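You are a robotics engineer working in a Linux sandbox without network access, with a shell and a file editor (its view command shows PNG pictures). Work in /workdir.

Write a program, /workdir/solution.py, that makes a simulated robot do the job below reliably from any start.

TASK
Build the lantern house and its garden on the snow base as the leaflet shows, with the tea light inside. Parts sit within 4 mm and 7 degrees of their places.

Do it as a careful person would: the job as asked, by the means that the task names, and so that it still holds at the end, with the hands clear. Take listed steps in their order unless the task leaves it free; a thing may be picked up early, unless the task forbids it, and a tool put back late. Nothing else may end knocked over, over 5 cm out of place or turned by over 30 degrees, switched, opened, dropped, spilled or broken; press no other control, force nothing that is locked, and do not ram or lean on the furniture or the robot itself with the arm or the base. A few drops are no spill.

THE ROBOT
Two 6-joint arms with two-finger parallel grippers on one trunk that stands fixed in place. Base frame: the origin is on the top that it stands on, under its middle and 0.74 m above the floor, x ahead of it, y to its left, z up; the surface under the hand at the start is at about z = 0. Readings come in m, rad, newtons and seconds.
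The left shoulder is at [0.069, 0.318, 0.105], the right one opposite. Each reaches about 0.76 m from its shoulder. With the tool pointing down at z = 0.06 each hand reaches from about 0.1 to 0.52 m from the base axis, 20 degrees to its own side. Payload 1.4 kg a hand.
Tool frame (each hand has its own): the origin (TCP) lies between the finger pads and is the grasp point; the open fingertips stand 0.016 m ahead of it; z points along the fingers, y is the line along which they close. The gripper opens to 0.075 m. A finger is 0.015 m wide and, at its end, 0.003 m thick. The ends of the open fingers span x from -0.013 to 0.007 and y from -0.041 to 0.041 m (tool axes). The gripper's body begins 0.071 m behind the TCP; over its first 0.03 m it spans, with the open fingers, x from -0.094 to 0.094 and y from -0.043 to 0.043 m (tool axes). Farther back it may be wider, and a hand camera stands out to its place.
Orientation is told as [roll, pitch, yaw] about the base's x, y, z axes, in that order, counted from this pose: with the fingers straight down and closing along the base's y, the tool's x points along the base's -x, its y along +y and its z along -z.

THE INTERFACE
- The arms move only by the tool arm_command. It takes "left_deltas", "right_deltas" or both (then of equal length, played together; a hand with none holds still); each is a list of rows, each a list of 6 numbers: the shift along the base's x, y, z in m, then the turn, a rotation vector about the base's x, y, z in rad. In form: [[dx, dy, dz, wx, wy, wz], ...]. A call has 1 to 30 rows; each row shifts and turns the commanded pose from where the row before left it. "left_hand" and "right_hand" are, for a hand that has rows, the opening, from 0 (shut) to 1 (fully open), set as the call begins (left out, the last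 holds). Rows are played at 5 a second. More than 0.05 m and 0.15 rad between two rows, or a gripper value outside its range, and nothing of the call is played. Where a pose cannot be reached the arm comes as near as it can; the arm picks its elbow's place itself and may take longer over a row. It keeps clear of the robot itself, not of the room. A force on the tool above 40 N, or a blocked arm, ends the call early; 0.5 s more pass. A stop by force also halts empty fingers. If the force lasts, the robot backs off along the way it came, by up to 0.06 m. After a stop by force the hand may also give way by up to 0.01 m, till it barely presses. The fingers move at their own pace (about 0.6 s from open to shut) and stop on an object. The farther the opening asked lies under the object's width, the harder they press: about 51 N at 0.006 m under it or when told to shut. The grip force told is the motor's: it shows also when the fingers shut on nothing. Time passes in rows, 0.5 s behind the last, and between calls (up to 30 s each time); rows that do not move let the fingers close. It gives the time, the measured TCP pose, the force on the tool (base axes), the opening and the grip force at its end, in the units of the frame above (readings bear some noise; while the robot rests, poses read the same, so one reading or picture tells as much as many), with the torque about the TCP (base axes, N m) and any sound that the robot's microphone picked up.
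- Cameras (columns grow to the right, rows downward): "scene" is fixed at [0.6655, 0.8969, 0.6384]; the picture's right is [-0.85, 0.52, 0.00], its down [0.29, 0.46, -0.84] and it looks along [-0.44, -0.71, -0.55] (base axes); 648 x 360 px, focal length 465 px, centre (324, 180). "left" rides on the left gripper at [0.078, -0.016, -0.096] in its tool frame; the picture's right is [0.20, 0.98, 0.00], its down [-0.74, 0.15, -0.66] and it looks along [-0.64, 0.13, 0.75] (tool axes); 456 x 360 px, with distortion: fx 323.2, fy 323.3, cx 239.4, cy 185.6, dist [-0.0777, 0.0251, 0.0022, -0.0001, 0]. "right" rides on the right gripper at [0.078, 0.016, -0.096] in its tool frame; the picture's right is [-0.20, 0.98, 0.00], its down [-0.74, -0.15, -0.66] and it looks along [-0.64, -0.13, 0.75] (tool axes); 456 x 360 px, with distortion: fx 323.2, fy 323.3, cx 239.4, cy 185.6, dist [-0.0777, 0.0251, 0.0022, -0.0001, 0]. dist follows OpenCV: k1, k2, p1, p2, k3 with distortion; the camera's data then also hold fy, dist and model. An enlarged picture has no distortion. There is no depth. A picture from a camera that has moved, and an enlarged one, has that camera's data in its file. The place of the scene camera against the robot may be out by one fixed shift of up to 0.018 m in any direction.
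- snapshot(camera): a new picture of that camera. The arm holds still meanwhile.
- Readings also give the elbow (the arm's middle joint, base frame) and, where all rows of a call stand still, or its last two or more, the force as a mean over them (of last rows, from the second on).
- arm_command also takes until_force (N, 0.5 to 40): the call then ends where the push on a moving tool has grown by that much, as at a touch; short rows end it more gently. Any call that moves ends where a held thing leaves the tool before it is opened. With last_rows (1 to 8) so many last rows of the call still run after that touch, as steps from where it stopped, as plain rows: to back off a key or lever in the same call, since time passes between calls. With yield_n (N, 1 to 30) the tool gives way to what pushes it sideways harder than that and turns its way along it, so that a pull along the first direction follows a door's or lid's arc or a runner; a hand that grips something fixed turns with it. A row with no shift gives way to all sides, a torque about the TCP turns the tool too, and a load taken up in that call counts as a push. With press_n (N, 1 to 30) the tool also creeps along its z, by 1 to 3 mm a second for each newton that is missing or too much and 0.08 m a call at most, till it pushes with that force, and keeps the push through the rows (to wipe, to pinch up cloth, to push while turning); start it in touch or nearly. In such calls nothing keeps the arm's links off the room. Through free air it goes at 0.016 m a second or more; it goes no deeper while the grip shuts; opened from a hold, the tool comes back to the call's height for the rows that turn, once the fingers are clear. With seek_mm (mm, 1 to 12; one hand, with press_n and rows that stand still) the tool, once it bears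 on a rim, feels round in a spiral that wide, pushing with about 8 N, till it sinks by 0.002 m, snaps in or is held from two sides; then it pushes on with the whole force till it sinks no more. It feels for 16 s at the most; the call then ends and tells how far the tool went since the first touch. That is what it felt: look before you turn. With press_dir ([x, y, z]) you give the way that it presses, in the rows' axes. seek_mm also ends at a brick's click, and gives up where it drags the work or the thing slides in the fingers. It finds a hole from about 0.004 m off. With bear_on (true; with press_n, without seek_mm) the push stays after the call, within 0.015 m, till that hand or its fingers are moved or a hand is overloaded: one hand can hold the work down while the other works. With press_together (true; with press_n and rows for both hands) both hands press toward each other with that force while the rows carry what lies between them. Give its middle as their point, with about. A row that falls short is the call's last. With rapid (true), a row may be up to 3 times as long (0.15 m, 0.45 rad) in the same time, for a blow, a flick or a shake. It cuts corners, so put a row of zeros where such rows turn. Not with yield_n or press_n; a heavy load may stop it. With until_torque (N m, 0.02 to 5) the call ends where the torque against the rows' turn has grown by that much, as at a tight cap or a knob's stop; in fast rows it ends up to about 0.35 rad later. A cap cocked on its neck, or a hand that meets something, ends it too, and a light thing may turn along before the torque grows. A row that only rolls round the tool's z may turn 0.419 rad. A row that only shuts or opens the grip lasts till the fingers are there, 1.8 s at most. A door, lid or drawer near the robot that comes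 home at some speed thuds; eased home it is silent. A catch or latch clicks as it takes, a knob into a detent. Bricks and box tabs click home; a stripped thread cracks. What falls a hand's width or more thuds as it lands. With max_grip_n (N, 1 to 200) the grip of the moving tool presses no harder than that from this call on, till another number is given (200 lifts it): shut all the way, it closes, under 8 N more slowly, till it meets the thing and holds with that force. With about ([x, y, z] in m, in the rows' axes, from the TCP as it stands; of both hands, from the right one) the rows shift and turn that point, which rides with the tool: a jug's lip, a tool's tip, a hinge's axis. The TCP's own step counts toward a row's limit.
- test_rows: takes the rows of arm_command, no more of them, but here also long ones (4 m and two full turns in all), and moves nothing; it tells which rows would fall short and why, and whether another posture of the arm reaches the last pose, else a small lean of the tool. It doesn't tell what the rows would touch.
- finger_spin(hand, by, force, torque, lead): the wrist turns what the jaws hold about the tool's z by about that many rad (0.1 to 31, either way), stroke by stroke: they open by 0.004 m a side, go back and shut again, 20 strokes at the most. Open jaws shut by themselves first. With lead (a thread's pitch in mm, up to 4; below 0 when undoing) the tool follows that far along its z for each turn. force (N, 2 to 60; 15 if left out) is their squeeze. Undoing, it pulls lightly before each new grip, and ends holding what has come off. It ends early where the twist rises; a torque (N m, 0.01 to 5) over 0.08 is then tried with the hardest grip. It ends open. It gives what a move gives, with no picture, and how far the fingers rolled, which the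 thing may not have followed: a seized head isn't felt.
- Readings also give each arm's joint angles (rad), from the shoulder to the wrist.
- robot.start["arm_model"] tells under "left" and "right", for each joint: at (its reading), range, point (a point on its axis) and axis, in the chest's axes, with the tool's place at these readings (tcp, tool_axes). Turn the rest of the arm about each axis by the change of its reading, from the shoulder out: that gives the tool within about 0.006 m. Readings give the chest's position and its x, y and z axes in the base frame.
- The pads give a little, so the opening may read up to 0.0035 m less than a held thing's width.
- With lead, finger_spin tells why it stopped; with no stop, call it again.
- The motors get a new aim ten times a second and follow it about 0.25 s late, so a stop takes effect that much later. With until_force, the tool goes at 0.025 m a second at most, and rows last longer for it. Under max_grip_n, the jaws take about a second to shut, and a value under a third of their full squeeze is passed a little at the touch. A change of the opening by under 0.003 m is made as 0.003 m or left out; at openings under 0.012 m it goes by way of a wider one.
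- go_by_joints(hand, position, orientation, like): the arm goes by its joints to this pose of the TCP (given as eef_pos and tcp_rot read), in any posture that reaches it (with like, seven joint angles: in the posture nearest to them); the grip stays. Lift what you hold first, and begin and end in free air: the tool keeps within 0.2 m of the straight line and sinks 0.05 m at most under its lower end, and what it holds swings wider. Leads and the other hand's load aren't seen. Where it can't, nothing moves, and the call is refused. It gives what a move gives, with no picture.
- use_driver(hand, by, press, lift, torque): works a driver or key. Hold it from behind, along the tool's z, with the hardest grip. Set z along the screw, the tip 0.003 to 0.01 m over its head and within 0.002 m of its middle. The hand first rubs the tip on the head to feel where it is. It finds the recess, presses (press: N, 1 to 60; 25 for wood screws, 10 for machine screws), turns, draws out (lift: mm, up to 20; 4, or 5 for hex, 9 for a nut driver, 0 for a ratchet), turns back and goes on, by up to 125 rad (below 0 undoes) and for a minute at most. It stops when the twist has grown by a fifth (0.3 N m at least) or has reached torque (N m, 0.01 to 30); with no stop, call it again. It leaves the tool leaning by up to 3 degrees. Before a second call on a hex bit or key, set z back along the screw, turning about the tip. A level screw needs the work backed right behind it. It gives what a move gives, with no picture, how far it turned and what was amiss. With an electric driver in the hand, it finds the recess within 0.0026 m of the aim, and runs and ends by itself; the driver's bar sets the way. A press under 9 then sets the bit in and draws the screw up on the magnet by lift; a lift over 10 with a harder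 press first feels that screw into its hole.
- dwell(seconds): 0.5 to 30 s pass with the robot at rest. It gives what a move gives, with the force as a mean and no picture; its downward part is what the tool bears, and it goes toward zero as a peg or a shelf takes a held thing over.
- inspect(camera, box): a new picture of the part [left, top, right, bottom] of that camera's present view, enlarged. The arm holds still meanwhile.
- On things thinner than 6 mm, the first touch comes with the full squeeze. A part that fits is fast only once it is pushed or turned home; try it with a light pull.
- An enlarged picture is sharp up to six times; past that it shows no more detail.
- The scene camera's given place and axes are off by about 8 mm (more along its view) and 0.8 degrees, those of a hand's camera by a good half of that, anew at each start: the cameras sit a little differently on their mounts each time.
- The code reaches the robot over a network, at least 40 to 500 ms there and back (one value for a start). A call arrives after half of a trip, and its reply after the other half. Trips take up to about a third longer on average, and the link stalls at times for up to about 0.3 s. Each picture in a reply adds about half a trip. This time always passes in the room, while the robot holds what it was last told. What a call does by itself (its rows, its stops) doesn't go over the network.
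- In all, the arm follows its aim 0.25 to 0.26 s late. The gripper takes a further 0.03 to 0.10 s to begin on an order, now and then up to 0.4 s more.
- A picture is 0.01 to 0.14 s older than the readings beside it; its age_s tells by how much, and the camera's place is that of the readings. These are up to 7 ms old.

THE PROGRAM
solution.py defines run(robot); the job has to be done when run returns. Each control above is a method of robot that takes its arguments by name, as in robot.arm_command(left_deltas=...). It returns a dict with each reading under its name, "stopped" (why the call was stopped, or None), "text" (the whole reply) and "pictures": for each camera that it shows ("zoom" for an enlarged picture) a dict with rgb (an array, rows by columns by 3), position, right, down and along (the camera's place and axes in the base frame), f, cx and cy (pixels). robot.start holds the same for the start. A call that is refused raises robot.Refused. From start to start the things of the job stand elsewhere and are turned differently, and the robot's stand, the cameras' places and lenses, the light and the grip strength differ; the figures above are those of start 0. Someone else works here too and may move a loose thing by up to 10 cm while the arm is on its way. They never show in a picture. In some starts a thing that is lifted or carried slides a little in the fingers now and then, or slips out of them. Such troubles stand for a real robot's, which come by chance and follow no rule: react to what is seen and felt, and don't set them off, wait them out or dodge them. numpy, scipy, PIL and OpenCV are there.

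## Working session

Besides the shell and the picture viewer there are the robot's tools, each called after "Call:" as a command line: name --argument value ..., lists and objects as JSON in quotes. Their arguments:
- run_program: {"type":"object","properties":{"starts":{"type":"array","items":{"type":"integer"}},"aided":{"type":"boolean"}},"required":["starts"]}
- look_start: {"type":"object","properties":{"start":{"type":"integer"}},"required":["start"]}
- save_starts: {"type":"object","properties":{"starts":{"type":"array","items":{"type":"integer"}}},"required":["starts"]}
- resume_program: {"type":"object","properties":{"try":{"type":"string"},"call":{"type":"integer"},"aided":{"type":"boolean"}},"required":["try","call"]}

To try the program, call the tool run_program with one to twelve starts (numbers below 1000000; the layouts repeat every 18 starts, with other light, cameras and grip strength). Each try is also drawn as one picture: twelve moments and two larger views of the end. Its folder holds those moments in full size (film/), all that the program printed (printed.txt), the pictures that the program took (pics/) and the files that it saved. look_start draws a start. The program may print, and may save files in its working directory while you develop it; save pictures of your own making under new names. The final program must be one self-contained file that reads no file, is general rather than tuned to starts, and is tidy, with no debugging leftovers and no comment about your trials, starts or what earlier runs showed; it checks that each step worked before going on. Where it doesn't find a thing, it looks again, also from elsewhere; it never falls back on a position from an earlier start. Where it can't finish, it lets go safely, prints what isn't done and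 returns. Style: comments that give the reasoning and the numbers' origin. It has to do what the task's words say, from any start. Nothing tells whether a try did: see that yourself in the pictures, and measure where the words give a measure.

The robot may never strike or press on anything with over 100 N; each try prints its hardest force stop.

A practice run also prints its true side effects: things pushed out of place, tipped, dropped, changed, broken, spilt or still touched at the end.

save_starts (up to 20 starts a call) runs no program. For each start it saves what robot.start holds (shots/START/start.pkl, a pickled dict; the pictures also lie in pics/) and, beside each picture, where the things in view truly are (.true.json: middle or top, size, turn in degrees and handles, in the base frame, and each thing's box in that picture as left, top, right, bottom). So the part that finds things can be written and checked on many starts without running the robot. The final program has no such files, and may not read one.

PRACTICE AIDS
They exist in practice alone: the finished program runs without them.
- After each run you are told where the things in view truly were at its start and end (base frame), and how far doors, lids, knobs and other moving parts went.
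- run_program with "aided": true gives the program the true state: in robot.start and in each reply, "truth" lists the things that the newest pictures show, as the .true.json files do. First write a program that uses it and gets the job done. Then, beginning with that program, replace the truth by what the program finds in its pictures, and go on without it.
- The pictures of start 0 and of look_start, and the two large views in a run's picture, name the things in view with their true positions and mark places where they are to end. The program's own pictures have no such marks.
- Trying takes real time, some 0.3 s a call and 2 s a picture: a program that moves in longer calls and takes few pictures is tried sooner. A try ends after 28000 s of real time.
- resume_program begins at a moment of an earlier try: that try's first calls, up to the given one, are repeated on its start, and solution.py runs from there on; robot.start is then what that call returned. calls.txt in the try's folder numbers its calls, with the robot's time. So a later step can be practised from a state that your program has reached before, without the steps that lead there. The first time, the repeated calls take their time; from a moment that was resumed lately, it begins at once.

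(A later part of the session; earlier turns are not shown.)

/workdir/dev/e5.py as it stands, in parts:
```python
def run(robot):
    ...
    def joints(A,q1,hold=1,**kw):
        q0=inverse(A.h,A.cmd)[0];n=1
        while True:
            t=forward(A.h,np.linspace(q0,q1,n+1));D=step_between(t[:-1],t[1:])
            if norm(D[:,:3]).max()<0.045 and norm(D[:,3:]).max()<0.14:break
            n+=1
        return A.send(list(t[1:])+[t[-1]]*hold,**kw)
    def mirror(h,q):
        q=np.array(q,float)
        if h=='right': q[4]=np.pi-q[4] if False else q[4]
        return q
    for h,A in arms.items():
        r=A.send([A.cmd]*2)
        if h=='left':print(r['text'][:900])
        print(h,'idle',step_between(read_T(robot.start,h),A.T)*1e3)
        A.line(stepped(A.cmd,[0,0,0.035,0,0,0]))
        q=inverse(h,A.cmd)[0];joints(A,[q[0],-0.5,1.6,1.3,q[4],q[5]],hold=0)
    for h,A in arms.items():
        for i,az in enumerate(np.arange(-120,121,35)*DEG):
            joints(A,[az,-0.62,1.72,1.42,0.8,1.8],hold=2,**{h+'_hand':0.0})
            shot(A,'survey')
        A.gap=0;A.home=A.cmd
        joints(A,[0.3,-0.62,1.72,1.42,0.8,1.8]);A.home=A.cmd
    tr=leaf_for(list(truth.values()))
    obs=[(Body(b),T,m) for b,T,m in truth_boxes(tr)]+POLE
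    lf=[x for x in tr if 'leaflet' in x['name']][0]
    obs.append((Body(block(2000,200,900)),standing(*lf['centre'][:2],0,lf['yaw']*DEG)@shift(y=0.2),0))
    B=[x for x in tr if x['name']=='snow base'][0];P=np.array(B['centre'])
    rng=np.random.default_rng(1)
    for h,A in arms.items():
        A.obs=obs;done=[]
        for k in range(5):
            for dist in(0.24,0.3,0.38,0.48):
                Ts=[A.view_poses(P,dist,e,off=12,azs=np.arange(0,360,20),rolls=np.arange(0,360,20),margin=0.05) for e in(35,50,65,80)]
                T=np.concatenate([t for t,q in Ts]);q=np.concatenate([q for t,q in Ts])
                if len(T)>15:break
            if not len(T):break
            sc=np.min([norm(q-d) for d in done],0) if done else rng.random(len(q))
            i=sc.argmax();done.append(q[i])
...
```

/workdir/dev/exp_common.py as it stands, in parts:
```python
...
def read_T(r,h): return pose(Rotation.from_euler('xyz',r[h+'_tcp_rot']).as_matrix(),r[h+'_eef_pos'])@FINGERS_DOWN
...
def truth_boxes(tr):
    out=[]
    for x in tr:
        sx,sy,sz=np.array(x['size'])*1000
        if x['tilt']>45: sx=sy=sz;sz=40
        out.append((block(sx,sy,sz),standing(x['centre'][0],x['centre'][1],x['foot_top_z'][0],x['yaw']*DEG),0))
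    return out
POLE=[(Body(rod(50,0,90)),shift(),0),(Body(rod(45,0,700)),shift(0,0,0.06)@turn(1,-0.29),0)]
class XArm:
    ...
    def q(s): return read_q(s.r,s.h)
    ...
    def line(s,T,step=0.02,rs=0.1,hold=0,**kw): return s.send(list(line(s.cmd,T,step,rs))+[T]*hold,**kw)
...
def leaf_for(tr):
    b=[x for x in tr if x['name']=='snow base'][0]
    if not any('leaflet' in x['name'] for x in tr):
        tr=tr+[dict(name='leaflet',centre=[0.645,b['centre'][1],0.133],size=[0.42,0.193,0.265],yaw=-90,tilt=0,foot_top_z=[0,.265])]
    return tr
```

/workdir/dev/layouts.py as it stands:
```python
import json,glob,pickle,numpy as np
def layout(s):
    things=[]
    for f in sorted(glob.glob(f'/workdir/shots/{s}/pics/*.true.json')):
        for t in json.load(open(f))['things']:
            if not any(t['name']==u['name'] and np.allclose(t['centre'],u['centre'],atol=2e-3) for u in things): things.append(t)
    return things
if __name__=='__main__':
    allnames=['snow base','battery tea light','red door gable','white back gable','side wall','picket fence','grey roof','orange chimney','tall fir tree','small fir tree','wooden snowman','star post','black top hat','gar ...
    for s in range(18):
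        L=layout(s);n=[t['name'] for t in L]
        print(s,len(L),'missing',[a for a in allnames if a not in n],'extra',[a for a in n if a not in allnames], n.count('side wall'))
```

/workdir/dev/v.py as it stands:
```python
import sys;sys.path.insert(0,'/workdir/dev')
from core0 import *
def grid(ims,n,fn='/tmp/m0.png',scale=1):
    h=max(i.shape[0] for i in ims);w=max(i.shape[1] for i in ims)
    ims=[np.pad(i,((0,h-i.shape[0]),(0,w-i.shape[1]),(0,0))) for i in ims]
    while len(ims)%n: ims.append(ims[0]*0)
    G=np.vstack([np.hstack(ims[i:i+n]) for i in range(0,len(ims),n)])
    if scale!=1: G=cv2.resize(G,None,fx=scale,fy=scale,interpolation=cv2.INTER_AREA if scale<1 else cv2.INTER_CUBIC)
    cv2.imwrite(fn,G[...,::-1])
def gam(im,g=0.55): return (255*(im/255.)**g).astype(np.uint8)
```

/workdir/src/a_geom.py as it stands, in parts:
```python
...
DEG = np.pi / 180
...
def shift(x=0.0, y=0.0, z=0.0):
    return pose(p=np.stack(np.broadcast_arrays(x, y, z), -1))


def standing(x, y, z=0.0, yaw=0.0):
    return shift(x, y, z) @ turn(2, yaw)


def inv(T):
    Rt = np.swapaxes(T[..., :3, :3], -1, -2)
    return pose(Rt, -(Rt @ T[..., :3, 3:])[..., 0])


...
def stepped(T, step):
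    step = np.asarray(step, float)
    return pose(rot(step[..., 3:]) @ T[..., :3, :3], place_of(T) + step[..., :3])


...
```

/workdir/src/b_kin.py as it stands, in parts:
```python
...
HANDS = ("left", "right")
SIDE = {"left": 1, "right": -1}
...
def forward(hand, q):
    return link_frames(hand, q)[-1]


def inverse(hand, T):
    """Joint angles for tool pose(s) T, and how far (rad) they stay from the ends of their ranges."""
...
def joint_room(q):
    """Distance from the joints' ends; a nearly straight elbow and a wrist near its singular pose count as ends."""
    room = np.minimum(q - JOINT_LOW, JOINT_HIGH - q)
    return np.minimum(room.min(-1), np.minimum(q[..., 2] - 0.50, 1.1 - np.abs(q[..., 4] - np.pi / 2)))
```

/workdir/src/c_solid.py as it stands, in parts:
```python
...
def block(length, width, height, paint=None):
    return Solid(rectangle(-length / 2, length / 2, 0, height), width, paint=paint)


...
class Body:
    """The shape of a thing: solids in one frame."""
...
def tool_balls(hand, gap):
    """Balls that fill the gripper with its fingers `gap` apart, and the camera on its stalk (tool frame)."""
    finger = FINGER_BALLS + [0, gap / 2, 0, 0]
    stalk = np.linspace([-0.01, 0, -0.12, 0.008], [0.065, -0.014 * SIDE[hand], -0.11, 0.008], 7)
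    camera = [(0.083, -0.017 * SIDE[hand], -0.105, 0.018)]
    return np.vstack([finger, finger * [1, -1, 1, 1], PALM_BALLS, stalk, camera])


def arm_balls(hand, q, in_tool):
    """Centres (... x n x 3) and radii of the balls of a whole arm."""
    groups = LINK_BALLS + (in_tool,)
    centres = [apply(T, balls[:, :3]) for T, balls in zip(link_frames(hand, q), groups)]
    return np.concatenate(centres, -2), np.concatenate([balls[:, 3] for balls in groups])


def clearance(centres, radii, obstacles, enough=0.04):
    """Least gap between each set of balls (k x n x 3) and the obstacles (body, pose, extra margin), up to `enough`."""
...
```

View /tmp/m0.png

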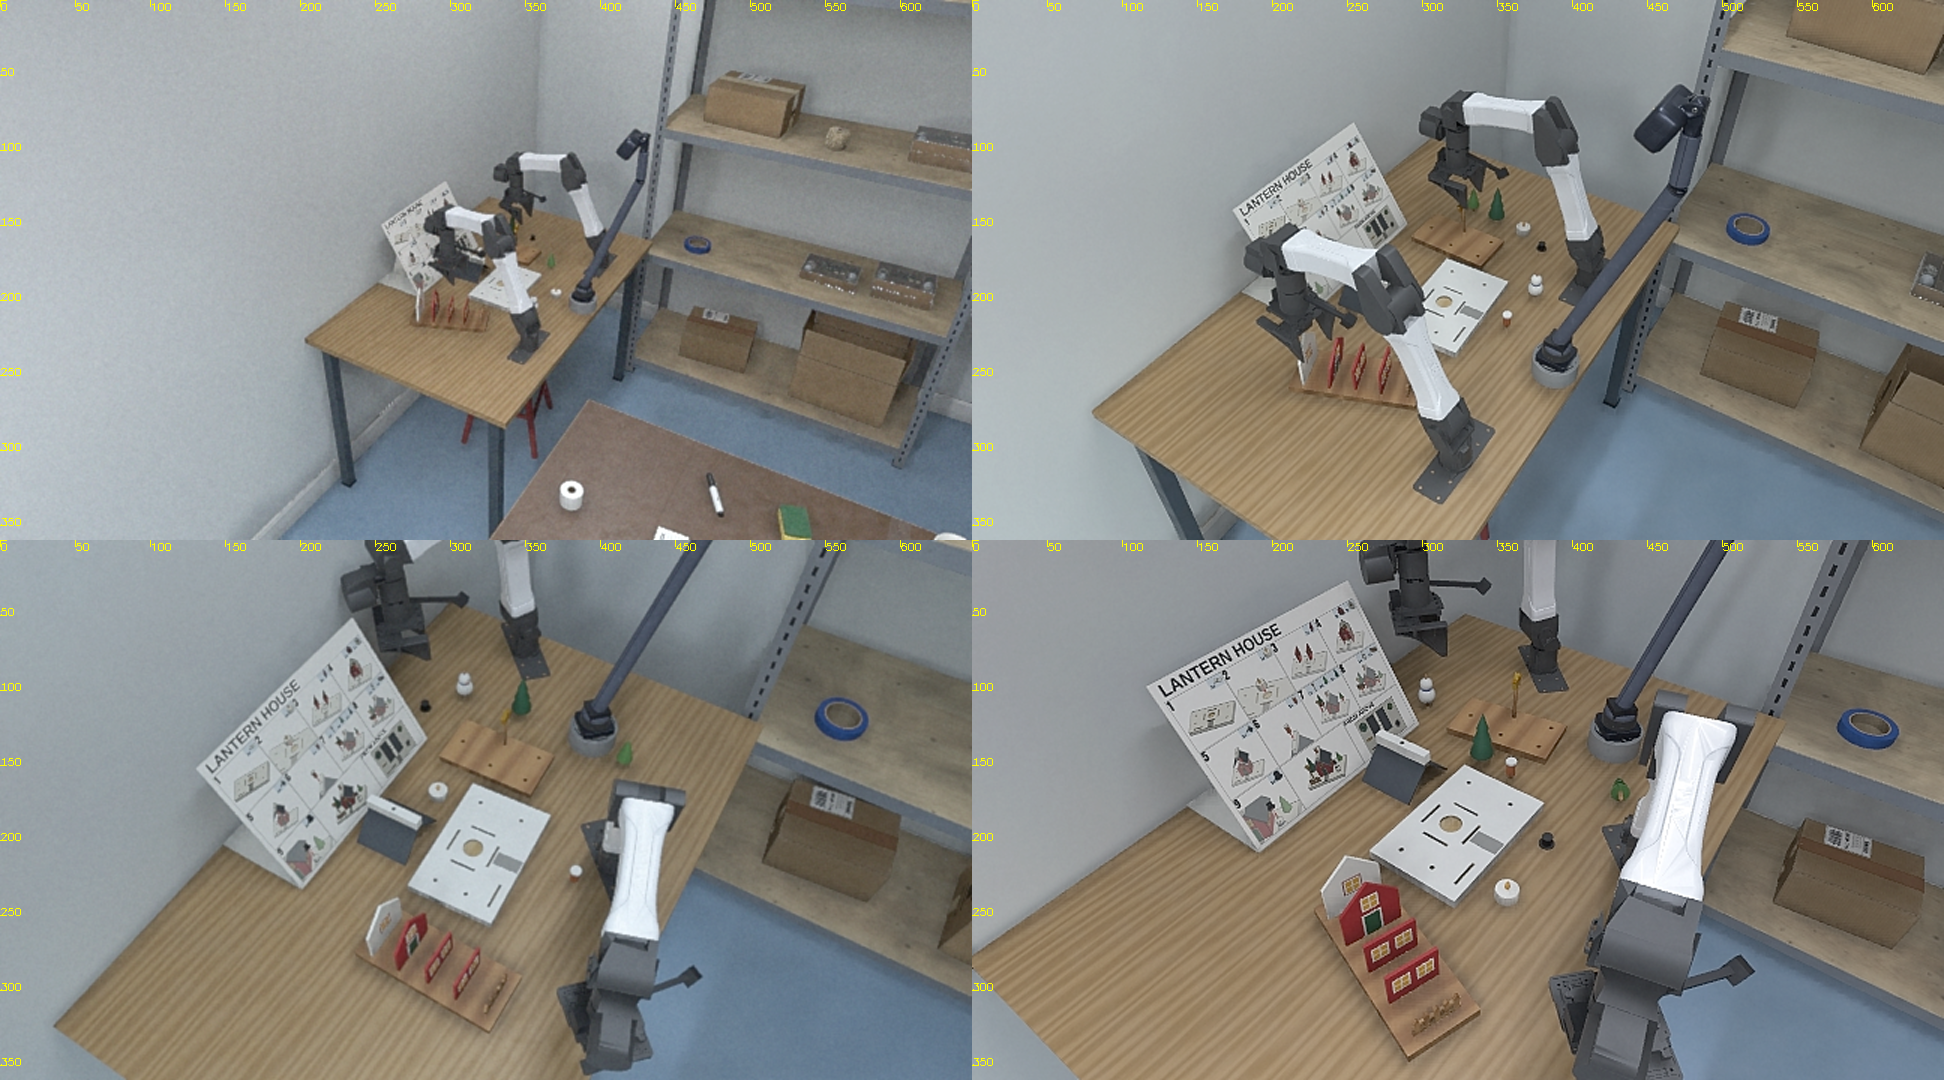

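```bash
cd /workdir && python - <<'EOF'
import re
s=open('dev/e5.py').read()
s=s.replace("A.line(stepped(A.cmd,[0,0,0.035,0,0,0]))","A.line(stepped(A.cmd,[0,0,0.02,0,0,0]))")
s=s.replace("""        for i,az in enumerate(np.arange(-120,121,35)*DEG):
            joints(A,[az,-0.62,1.72,1.42,0.8,1.8],hold=2,**{h+'_hand':0.0})""","""        joints(A,[inverse(h,A.cmd)[0][0],-0.70,1.62,1.44,1.05,1.85],hold=0,**{h+'_hand':0.0})
        for i,az in enumerate(np.arange(-105,106,35)*DEG):
            joints(A,[az,-0.70,1.62,1.44,1.05,1.85],hold=1,**{h+'_hand':0.0})""")
s=s.replace("joints(A,[0.3,-0.62,1.72,1.42,0.8,1.8])","joints(A,[-0.3 if h=='left' else 0.2,-0.70,1.62,1.44,1.05,1.85],hold=0)")
s=s.replace("    def mirror(h,q):\n        q=np.array(q,float)\n        if h=='right': q[4]=np.pi-q[4] if False else q[4]\n        return q\n","")
s=s.replace("obs=[(Body(b),T,m) for b,T,m in truth_boxes(tr)]+POLE","obs=[(Body(b),T,m) for b,T,m in truth_boxes(tr)]+POLE+[(Body(block(2000,2000,125)),shift(),0)]")
s=s.replace("A.obs=obs;done=[]","A.obs=obs[:-2]+obs[-1:];done=[]")
open('dev/e5.py','w').write(s)
EOF
cd dev; python - <<'EOF'
from xlib import *
from layouts import layout
for s in range(18):
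    r=pickle.load(open(f'../shots/{s}/start.pkl','rb'));tr=leaf_for(layout(s))
    obs=[(Body(b),T,m) for b,T,m in truth_boxes(tr)]+POLE
    lf=[x for x in tr if 'leaflet' in x['name']][0]
    obs.append((Body(block(2000,200,900)),standing(*lf['centre'][:2],0,lf['yaw']*DEG)@shift(y=0.2),0))
    o=[]
    for h in HANDS:
        T=read_T(r,h);q0=inverse(h,T)[0];q1=inverse(h,shift(z=0.02)@T)[0];q2=[q1[0],-0.5,1.6,1.3,q1[4],q1[5]];S=[-0.70,1.62,1.44,1.05,1.85]
        for a,b in((q0,q1),(q1,q2),(q2,[q1[0]]+S),([-1.85]+S,[1.85]+S)):
            Q=np.linspace(a,b,30);c,rr=arm_balls(h,Q,tool_balls(h,0.075));o.append(round(clearance(c,rr,obs,0.1).min()*1e3))
        o.append(round(float(joint_room(q1)),2))
    print(s,o)
EOF
cd ..; cat src/a_geom.py src/b_kin.py src/c_solid.py dev/exp_common.py dev/e5.py > solution.py
```

```text
0 [82, 82, 64, 56, 0.1, 6, 6, 56, 11, 0.11]
1 [89, 95, 100, 56, 0.05, 63, 76, 64, 56, 0.11]
2 [76, 70, 64, 56, 0.1, -4, -4, 45, -2, 0.12]
3 [-4, 1, 100, 56, 0.02, -4, 16, 100, 56, 0.03]
4 [9, 8, 100, 56, 0.07, 100, 100, 75, 56, 0.16]
5 [100, 100, 64, 56, 0.17, 15, 15, 100, 56, 0.12]
6 [85, 71, 64, 56, 0.13, 88, 93, 100, 56, 0.02]
7 [93, 94, 100, 56, 0.07, 18, 26, 47, 39, 0.03]
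8 [96, 100, 100, 56, 0.07, 100, 100, 64, 56, 0.11]
9 [2, 6, 100, 56, 0.04, 1, 13, 92, 56, -0.01]
10 [3, 3, 100, 56, 0.04, 4, 8, 100, 56, 0.03]
11 [92, 92, 64, 56, 0.12, 6, 6, 56, 11, 0.12]
12 [7, 10, 100, 56, 0.07, 61, 77, 100, 56, 0.01]
13 [65, 65, 64, 56, 0.12, 55, 65, 100, 56, 0.14]
14 [100, 100, 100, 56, 0.07, 19, 27, 100, 56, 0.03]
15 [-4, 2, 100, 56, 0.02, 28, 32, 100, 56, -0.01]
16 [28, 39, 100, 56, 0.02, 6, 10, 100, 56, 0.03]
17 [-1, 11, 100, 56, 0.02, 33, 34, 100, 56, 0.03]
```

```bash
cd /workdir && python - <<'EOF'
s=open('dev/e5.py').read()
s=s.replace("A.line(stepped(A.cmd,[0,0,0.02,0,0,0]))","a=inverse(h,A.cmd)[0][0]*-SIDE[h];A.line(stepped(A.cmd,[0,0,0.03,0.12*np.sin(a),-0.12*np.cos(a),0]))")
s=s.replace("""        for i,az in enumerate(np.arange(-105,106,35)*DEG):
""","""        turned=robot.start['right_joint angles'][0]>0.1
        for i,az in enumerate(np.arange(-105,106,35)*DEG):
            if turned and h=='right' and not -0.1<az<1.3: continue
""")
open('dev/e5.py','w').write(s)
EOF
cat src/a_geom.py src/b_kin.py src/c_solid.py dev/exp_common.py dev/e5.py > solution.py
```

```text
(no output)
```

Call:
run_program --starts '[0,1,3,5]' --aided true

```text
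start 0: the program ran to its end; ended at 142 s after 82 calls; force stops 0; side effects: none; picture: runs/008_start0/film.png
truly, at the start (base frame, m): snow base middle [0.28, 0.32, 0.01], turned 131.0 degrees; battery tea light middle [0.142, 0.146, 0.019], turned 175.0 degrees; red door gable middle [0.491, 0.376, 0.066], turned -129.0 degrees; white back gable middle [0.533, 0.341, 0.066], turned -129.0 degrees; side wall middle [0.406, 0.445, 0.043], turned -129.0 degrees; side wall middle [0.448, 0.411, 0.043], turned -129.0 degrees; picket fence middle [0.363, 0.48, 0.029], turned -129.0 degrees; grey roof middle [0.467, 0.18, 0.04], turned -132.0 degrees; orange chimney middle [0.033, 0.16, 0.021], turned -120.0 degrees; tall fir tree middle [0.245, -0.149, 0.055], turned 54.0 degrees; small fir tree middle [0.059, 0.104, 0.038], turned 54.0 degrees; wooden snowman middle [0.299, 0.042, 0.038], turned 123.0 degrees; star post middle [0.196, -0.056, 0.063], turned -133.0 degrees; black top hat middle [0.259, 0.14, 0.009], turned -68.0 degrees; garden block middle [0.22, -0.03, 0.008], turned -133.0 degrees; lantern house leaflet middle [0.556, -0.004, 0.133], turned -135.0 degrees
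truly, at the end (base frame, m): snow base middle [0.28, 0.32, 0.01], turned 131.0 degrees; battery tea light middle [0.142, 0.146, 0.019], turned 175.0 degrees; red door gable middle [0.491, 0.376, 0.066], turned -129.0 degrees; white back gable middle [0.533, 0.341, 0.066], turned -129.0 degrees; side wall middle [0.406, 0.445, 0.043], turned -129.0 degrees; side wall middle [0.448, 0.411, 0.043], turned -129.0 degrees; picket fence middle [0.363, 0.48, 0.029], turned -129.0 degrees; grey roof middle [0.467, 0.18, 0.04], turned -132.0 degrees; orange chimney middle [0.033, 0.16, 0.021], turned -120.0 degrees; tall fir tree middle [0.245, -0.149, 0.055], turned 54.0 degrees; small fir tree middle [0.059, 0.104, 0.038], turned 54.0 degrees; wooden snowman middle [0.299, 0.042, 0.038], turned 123.0 degrees; star post middle [0.196, -0.056, 0.063], turned -133.0 degrees; black top hat middle [0.259, 0.14, 0.009], turned -68.0 degrees; garden block middle [0.22, -0.03, 0.008], turned -133.0 degrees
time: 1.0
left_eef_pos: [0.1879, 0.6297, 0.1204]
left_tcp_rot: [0.017, 0.0, 0.005]
left_wrist_force: [0.5, 0.1, 0.3]
left_mean force: [-0.25, -0.06, -0.07]
left_moment: [-0.01, 0.03, 0.0]
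left_finger_gap: 0.0749
left_finger_force: 0.1
left_joint angles: [-1.086, 0.372, 0.0, 1.401, 1.353, 1.58, -1.082]
left_elbow: [0.1142, 0.403, 0.351]
right_eef_pos: [0.2979, -0.2435, 0.1274]
right_tcp_rot: [0.0, 0.019, -0.002]
right_wrist_force: [-0.6, 0.8, 0.1]
right_mean force: [-0.33, -0.12, 0.0]
right_moment: [0.0, 0.01, 0.02]
right_finger_gap: 0.0749
right_finger_force: 0.2
right_joint angles: [0.195, 0.075, 0.0, 1.742, 1.344, 1.567, 0.197]
right_elbow: [0.099, -0.292, 0.3681]
left joints allow a turn about the tool's z of: [0.873, -3.316]
chest position: [-0.0, -0.0001, 0.105]
chest axes: [[1.0, 0.0, 0.0], [0.0, 1.0, 0.0], [0.0, 0.0, 1.0]]
left idle [-0.2  0.1  0.   0.   0.   0. ]
right idle [ 0.  -0.1  0.   0.   0.   0. ]
STOP None ['right hand out of reach, approached as far as the arm can: row 21 (row 21: the arm would meet the other arm; short by 0.003 m and 0.07 rad)']

start 1: the program ran to its end; ended at 185 s after 91 calls; force stops 0; side effects: none; picture: runs/008_start1/film.png
truly, at the start (base frame, m): snow base middle [0.281, -0.147, 0.01], turned -85.0 degrees; battery tea light middle [0.246, -0.409, 0.019], turned 32.0 degrees; red door gable middle [0.338, 0.096, 0.066], turned -90.0 degrees; white back gable middle [0.393, 0.097, 0.066], turned -90.0 degrees; side wall middle [0.228, 0.096, 0.043], turned -90.0 degrees; side wall middle [0.283, 0.096, 0.043], turned -90.0 degrees; picket fence middle [0.173, 0.095, 0.029], turned -90.0 degrees; grey roof middle [0.455, -0.2, 0.04], turned 87.0 degrees; orange chimney middle [0.102, -0.104, 0.021], turned -180.0 degrees; tall fir tree middle [0.471, -0.489, 0.055], turned -111.0 degrees; small fir tree middle [0.2, -0.343, 0.038], turned 96.0 degrees; wooden snowman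 middle [0.292, -0.555, 0.038], turned -66.0 degrees; star post middle [0.422, -0.41, 0.063], turned -84.0 degrees; black top hat middle [0.188, -0.495, 0.009], turned 141.0 degrees; wall block middle [0.288, 0.096, 0.008], turned -90.0 degrees; garden block middle [0.419, -0.376, 0.008], turned -84.0 degrees
truly, at the end (base frame, m): snow base middle [0.281, -0.147, 0.01], turned -85.0 degrees; battery tea light middle [0.246, -0.409, 0.019], turned 32.0 degrees; red door gable middle [0.338, 0.096, 0.066], turned -90.0 degrees; white back gable middle [0.393, 0.097, 0.066], turned -90.0 degrees; side wall middle [0.228, 0.096, 0.043], turned -90.0 degrees; side wall middle [0.283, 0.096, 0.043], turned -90.0 degrees; picket fence middle [0.173, 0.095, 0.029], turned -90.0 degrees; grey roof middle [0.455, -0.2, 0.04], turned 87.0 degrees; orange chimney middle [0.102, -0.104, 0.021], turned -180.0 degrees; tall fir tree middle [0.471, -0.489, 0.055], turned -111.0 degrees; small fir tree middle [0.2, -0.343, 0.038], turned 96.0 degrees; wooden snowman middle [0.292, -0.555, 0.038], turned -66.0 degrees; star post middle [0.422, -0.41, 0.063], turned -84.0 degrees; black top hat middle [0.188, -0.495, 0.009], turned 141.0 degrees; wall block middle [0.288, 0.096, 0.008], turned -90.0 degrees
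time: 1.1
left_eef_pos: [0.3931, 0.2963, 0.1129]
left_tcp_rot: [-0.006, 0.037, 0.002]
left_wrist_force: [-0.3, 0.2, 0.5]
left_mean force: [-0.01, -0.12, 0.15]
left_moment: [0.02, -0.02, -0.01]
left_finger_gap: 0.0751
left_finger_force: 0.0
left_joint angles: [0.007, 0.445, 0.0, 1.332, 1.4, 1.564, 0.009]
left_elbow: [0.1941, 0.2991, 0.343]
right_eef_pos: [0.2021, -0.6247, 0.1175]
right_tcp_rot: [-0.016, -0.007, -0.005]
right_wrist_force: [0.1, 0.5, 0.7]
right_mean force: [0.08, -0.35, 0.04]
right_moment: [0.01, -0.01, -0.01]
right_finger_gap: 0.0751
right_finger_force: 0.1
right_joint angles: [-1.049, 0.38, 0.0, 1.398, 1.344, 1.573, -1.045]
right_elbow: [0.1189, -0.4018, 0.35]
left joints allow a turn about the tool's z of: [2.094, -2.094]
chest position: [-0.0002, -0.0002, 0.1049]
chest axes: [[1.0, 0.0, 0.0], [0.0, 1.0, 0.0], [0.0, 0.0, 1.0]]
left idle [-0.1 -0.2  0.   0.   0.   0. ]
right idle [ 0.  -0.1  0.  -0.   0.  -1. ]
STOP None ['left hand out of reach, approached as far as the arm can: row 5 (row 5: the arm would meet the other arm; short by 0.003 m and 0.122 rad)']

start 3: the program ran to its end; ended at 205 s after 112 calls; force stops 0; side effects: none; picture: runs/008_start3/film.png
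truly, at the start (base frame, m): snow base middle [0.3, 0.04, 0.01], turned -90.0 degrees; battery tea light middle [0.181, -0.19, 0.019], turned -163.0 degrees; red door gable middle [0.403, 0.297, 0.066], turned -74.0 degrees; white back gable middle [0.456, 0.312, 0.066], turned -74.0 degrees; side wall middle [0.297, 0.267, 0.043], turned -74.0 degrees; side wall middle [0.35, 0.282, 0.043], turned -74.0 degrees; picket fence middle [0.244, 0.252, 0.029], turned -74.0 degrees; grey roof middle [0.46, 0.059, 0.04], turned -95.0 degrees; orange chimney middle [0.156, -0.06, 0.021], turned -12.0 degrees; tall fir tree middle [0.387, -0.341, 0.055], turned 118.0 degrees; small fir tree middle [0.126, -0.01, 0.038], turned 64.0 degrees; wooden snowman middle [0.621, -0.156, 0.038], turned 52.0 degrees; star post middle [0.4, -0.201, 0.063], turned -89.0 degrees; black top hat middle [0.419, -0.278, 0.009], turned 1.0 degrees; wall block middle [0.355, 0.284, 0.008], turned -74.0 degrees; garden block middle [0.399, -0.166, 0.008], turned -89.0 degrees
truly, at the end (base frame, m): snow base middle [0.3, 0.04, 0.01], turned -90.0 degrees; battery tea light middle [0.181, -0.19, 0.019], turned -163.0 degrees; red door gable middle [0.403, 0.297, 0.066], turned -74.0 degrees; white back gable middle [0.456, 0.312, 0.066], turned -74.0 degrees; side wall middle [0.297, 0.267, 0.043], turned -74.0 degrees; side wall middle [0.35, 0.282, 0.043], turned -74.0 degrees; picket fence middle [0.244, 0.252, 0.029], turned -74.0 degrees; grey roof middle [0.46, 0.059, 0.04], turned -95.0 degrees; orange chimney middle [0.156, -0.06, 0.021], turned -12.0 degrees; tall fir tree middle [0.387, -0.341, 0.055], turned 118.0 degrees; small fir tree middle [0.126, -0.01, 0.038], turned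 64.0 degrees; wooden snowman middle [0.621, -0.156, 0.038], turned 52.0 degrees; star post middle [0.4, -0.201, 0.063], turned -89.0 degrees; black top hat middle [0.419, -0.278, 0.009], turned 1.0 degrees; wall block middle [0.355, 0.284, 0.008], turned -74.0 degrees; garden block middle [0.399, -0.166, 0.008], turned -89.0 degrees
time: 1.1
left_eef_pos: [0.3986, 0.2962, 0.1238]
left_tcp_rot: [-0.005, 0.014, 0.0]
left_wrist_force: [0.3, -0.6, 0.0]
left_mean force: [0.02, -0.11, 0.17]
left_moment: [0.0, 0.0, -0.02]
left_finger_gap: 0.075
left_finger_force: 0.1
left_joint angles: [0.007, 0.45, 0.0, 1.279, 1.428, 1.566, 0.007]
left_elbow: [0.1951, 0.2992, 0.3429]
right_eef_pos: [0.3993, -0.2961, 0.1218]
right_tcp_rot: [0.005, 0.019, 0.001]
right_wrist_force: [-0.1, 0.9, -0.2]
right_mean force: [0.02, 0.04, -0.05]
right_moment: [0.0, 0.01, 0.02]
right_finger_gap: 0.075
right_finger_force: 0.0
right_joint angles: [0.007, 0.457, 0.0, 1.278, 1.426, 1.564, 0.007]
right_elbow: [0.1961, -0.299, 0.3421]
left joints allow a turn about the tool's z of: [2.094, -2.094]
chest position: [0.0, -0.0001, 0.1051]
chest axes: [[1.0, 0.0, 0.0], [0.0, 1.0, 0.0], [0.0, 0.0, 1.0]]
left idle [ 0.  -0.2 -0.1 -0.  -2.  -0. ]
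right idle [0.  0.2 0.  0.  0.  1. ]

start 5: the program ran to its end; ended at 151 s after 84 calls; force stops 0; side effects: none; picture: runs/008_start5/film.png
truly, at the start (base frame, m): snow base middle [0.332, 0.175, 0.01], turned -136.0 degrees; battery tea light middle [0.284, 0.317, 0.019], turned -143.0 degrees; red door gable middle [0.489, 0.354, 0.066], turned -155.0 degrees; white back gable middle [0.512, 0.304, 0.066], turned -155.0 degrees; side wall middle [0.442, 0.454, 0.043], turned -155.0 degrees; side wall middle [0.465, 0.404, 0.043], turned -155.0 degrees; picket fence middle [0.419, 0.504, 0.029], turned -155.0 degrees; grey roof middle [0.408, 0.014, 0.04], turned -135.0 degrees; orange chimney middle [0.217, 0.054, 0.021], turned 119.0 degrees; tall fir tree middle [0.26, -0.003, 0.055], turned 46.0 degrees; small fir tree middle [0.035, 0.127, 0.013], turned 173.0 degrees; wooden snowman middle [0.338, -0.199, 0.038], turned 34.0 degrees; star post middle [0.173, -0.108, 0.063], turned -127.0 degrees; black top hat middle [0.195, 0.222, 0.009], turned -151.0 degrees; garden block middle [0.194, -0.08, 0.008], turned -127.0 degrees; lantern house leaflet middle [0.58, -0.053, 0.133], turned -135.0 degrees
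truly, at the end (base frame, m): snow base middle [0.332, 0.175, 0.01], turned -136.0 degrees; battery tea light middle [0.284, 0.317, 0.019], turned -143.0 degrees; red door gable middle [0.489, 0.354, 0.066], turned -155.0 degrees; white back gable middle [0.512, 0.304, 0.066], turned -155.0 degrees; side wall middle [0.442, 0.454, 0.043], turned -155.0 degrees; side wall middle [0.465, 0.404, 0.043], turned -155.0 degrees; picket fence middle [0.419, 0.504, 0.029], turned -155.0 degrees; grey roof middle [0.408, 0.014, 0.04], turned -135.0 degrees; orange chimney middle [0.217, 0.054, 0.021], turned 119.0 degrees; tall fir tree middle [0.26, -0.003, 0.055], turned 46.0 degrees; small fir tree middle [0.035, 0.127, 0.013], turned 173.0 degrees; wooden snowman middle [0.338, -0.199, 0.038], turned 34.0 degrees; star post middle [0.173, -0.108, 0.063], turned -127.0 degrees; black top hat middle [0.195, 0.222, 0.009], turned -151.0 degrees; garden block middle [0.194, -0.08, 0.008], turned -127.0 degrees; wall block middle [0.468, 0.399, 0.008], turned -155.0 degrees
time: 1.0
left_eef_pos: [0.196, 0.6262, 0.1011]
left_tcp_rot: [0.014, -0.002, 0.0]
left_wrist_force: [0.0, -0.5, -0.1]
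left_mean force: [-0.11, -0.01, 0.06]
left_moment: [0.02, -0.03, 0.06]
left_finger_gap: 0.0749
left_finger_force: 0.1
left_joint angles: [-1.065, 0.377, 0.0, 1.47, 1.281, 1.576, -1.063]
left_elbow: [0.117, 0.4031, 0.3501]
right_eef_pos: [0.3, -0.2424, 0.1253]
right_tcp_rot: [0.002, 0.021, 0.0]
right_wrist_force: [-0.8, 0.3, 0.8]
right_mean force: [-0.28, 0.02, -0.14]
right_moment: [-0.02, 0.03, 0.01]
right_finger_gap: 0.0749
right_finger_force: 0.1
right_joint angles: [0.195, 0.086, 0.0, 1.74, 1.337, 1.566, 0.197]
right_elbow: [0.1021, -0.2919, 0.368]
left joints allow a turn about the tool's z of: [0.873, -3.316]
chest position: [0.0001, 0.0, 0.105]
chest axes: [[1.0, 0.0, 0.0], [0.0, 1.0, 0.0], [0.0, 0.0, 1.0]]
left idle [-0.1  0.1 -0.1  0.   0.   0. ]
right idle [ 0.  -0.1  0.   0.   0.   0. ]
```

```bash
cd /workdir/dev && python - <<'EOF'
from xlib import *
out,log,tr=pickle.load(open('../runs/008_start3/out.pkl','rb'))
ims=[o['p']['rgb'] for o in out if o['kind']=='survey']
grid(ims+[o['p']['rgb'] for o in out if o['kind']=='finger'][:2],4,scale=0.85)
for s in (0,1,3,5):
    out,log,tr=pickle.load(open(f'../runs/008_start{s}/out.pkl','rb'))
    for h in HANDS:
        L=[l for l in log if l[0]==h]
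        if not L:continue
        C=np.array([l[2] for l in L]);A=np.array([l[3] for l in L]);B=np.array([l[4] for l in L]);n=np.array([l[1] for l in L])
        d=np.diff(B,axis=0)*1e3;lag=(C-B)[1:]*1e3
        print(s,h,'creep',np.abs(B-A).max(0).round(4)*1e3)
        for j in range(6):print('   J',j+1,'up',lag[d[:,j]>1.5,j].round(0),'down',lag[d[:,j]<-1.5,j].round(0)) if (s,h) in((0,'left'),(3,'right'),(5,'left')) else 0
EOF
```

```text
0 left creep [3.3 2.1 1.7 1.7 2.2 1.2]
   J 1 up [ 2.  3.  2.  3.  4. -2.  2.  2. -4.] down [-0.  5. -3. -5.]
   J 2 up [7. 2. 4. 5.] down [1. 2. 6. 1. 4.]
   J 3 up [ 3. -0. -3. -1.  2. -7. -4.] down [-1. -9. -7.]
   J 4 up [-1.  4.  4.  6.] down [-3. -4. -3.  2.  6.  1.]
   J 5 up [4. 7. 3. 2. 6.] down [-0. -4. -2. -6. -3. -8.]
   J 6 up [0. 1. 6. 6. 1. 1. 1.] down [ 1.  3. -3. -1. -4. -5.]
1 right creep [3.  3.6 1.6 1.8 2.2 0.9]
3 left creep [1.3 2.4 2.  2.2 2.  0.8]
3 right creep [1.  1.2 2.  1.2 1.8 2.2]
   J 1 up [-0. -2. -2.] down [-4. -3. -5. -3. -3. -6. -4.]
   J 2 up [ 4. -8. -2.  1.] down [-10.  -9.]
   J 3 up [-1. 11.  4.  5. 11.  4.  1.] down [ 2. 16. 12. 15.  5.]
   J 4 up [-7. -6. -1. -1. -4. -2.] down [ -2.  -2. -11.  -2.  -3.]
   J 5 up [6. 5. 3. 4. 2. 8. 1. 2.] down [-3. -3. -1. -5. -6.]
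   J 6 up [ 0. -2. -0.  2. -3. -2.] down [-5. -7. -5.]
5 left creep [1.1 1.5 1.2 1.1 1.5 1. ]
   J 1 up [ 2.  2.  0. -0.] down [-2. -3. -3.  2. -0. -2. -5.]
   J 2 up [ 4. -2.  3.  4.  0.] down [-7. -3. -3. -6.]
   J 3 up [ 7. -1.  2.  1.  1.  0.] down [-4. -6. -3. -1. -1.]
   J 4 up [ 8.  7. -2.  5.] down [-6. -5. -2. -2.  1. -3.]
   J 5 up [9. 1. 3. 5. 8.] down [-4. -2. -3. -1. -3.]
   J 6 up [-1. -1. -0. -2. -0. -0. -1.] down [-5. -2. -7. -6. -7.]
```

View /tmp/m0.png

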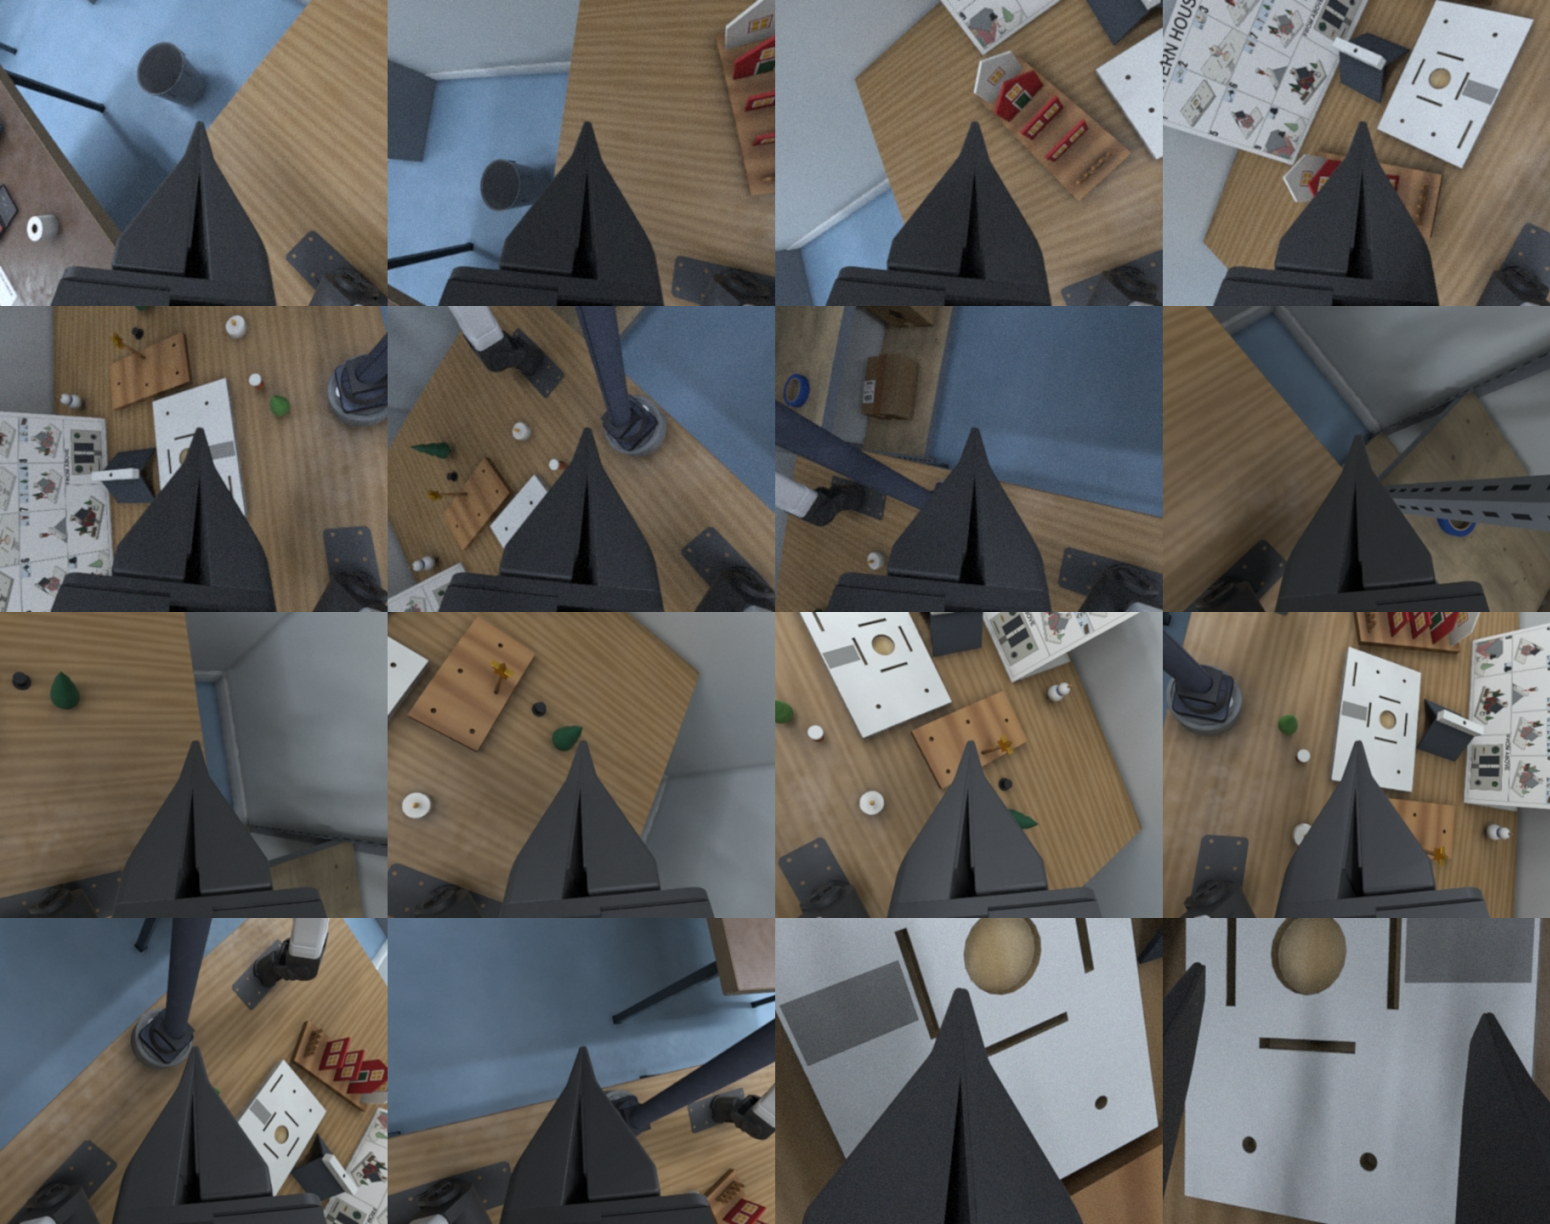

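```bash
cd /workdir/dev && python - <<'EOF'
from xlib import *
ims=[]
for s in(1,5):
    out,log,tr=pickle.load(open(f'../runs/008_start{s}/out.pkl','rb'))
    for o in [o for o in out if o['kind']=='finger' and o['h']=='left']:
        p=o['p'];C=inv(forward('left',inverse('left',o['cmd'])[0]))
        im=gam(p['rgb'],0.55);print(o['gap'],p['f'],p['cx'],p['cy'],im.shape)
        ims.append(im)
grid(ims,3,scale=1.25)
EOF
```

```text
0.0 601.9 226.6 162.3 (360, 456, 3)
0.0751 601.9 226.6 162.3 (360, 456, 3)
0.0381 601.9 226.6 162.3 (360, 456, 3)
0.0 601.9 226.6 162.3 (360, 456, 3)
0.0742 601.9 226.6 162.3 (360, 456, 3)
0.0374 601.9 226.6 162.3 (360, 456, 3)
```

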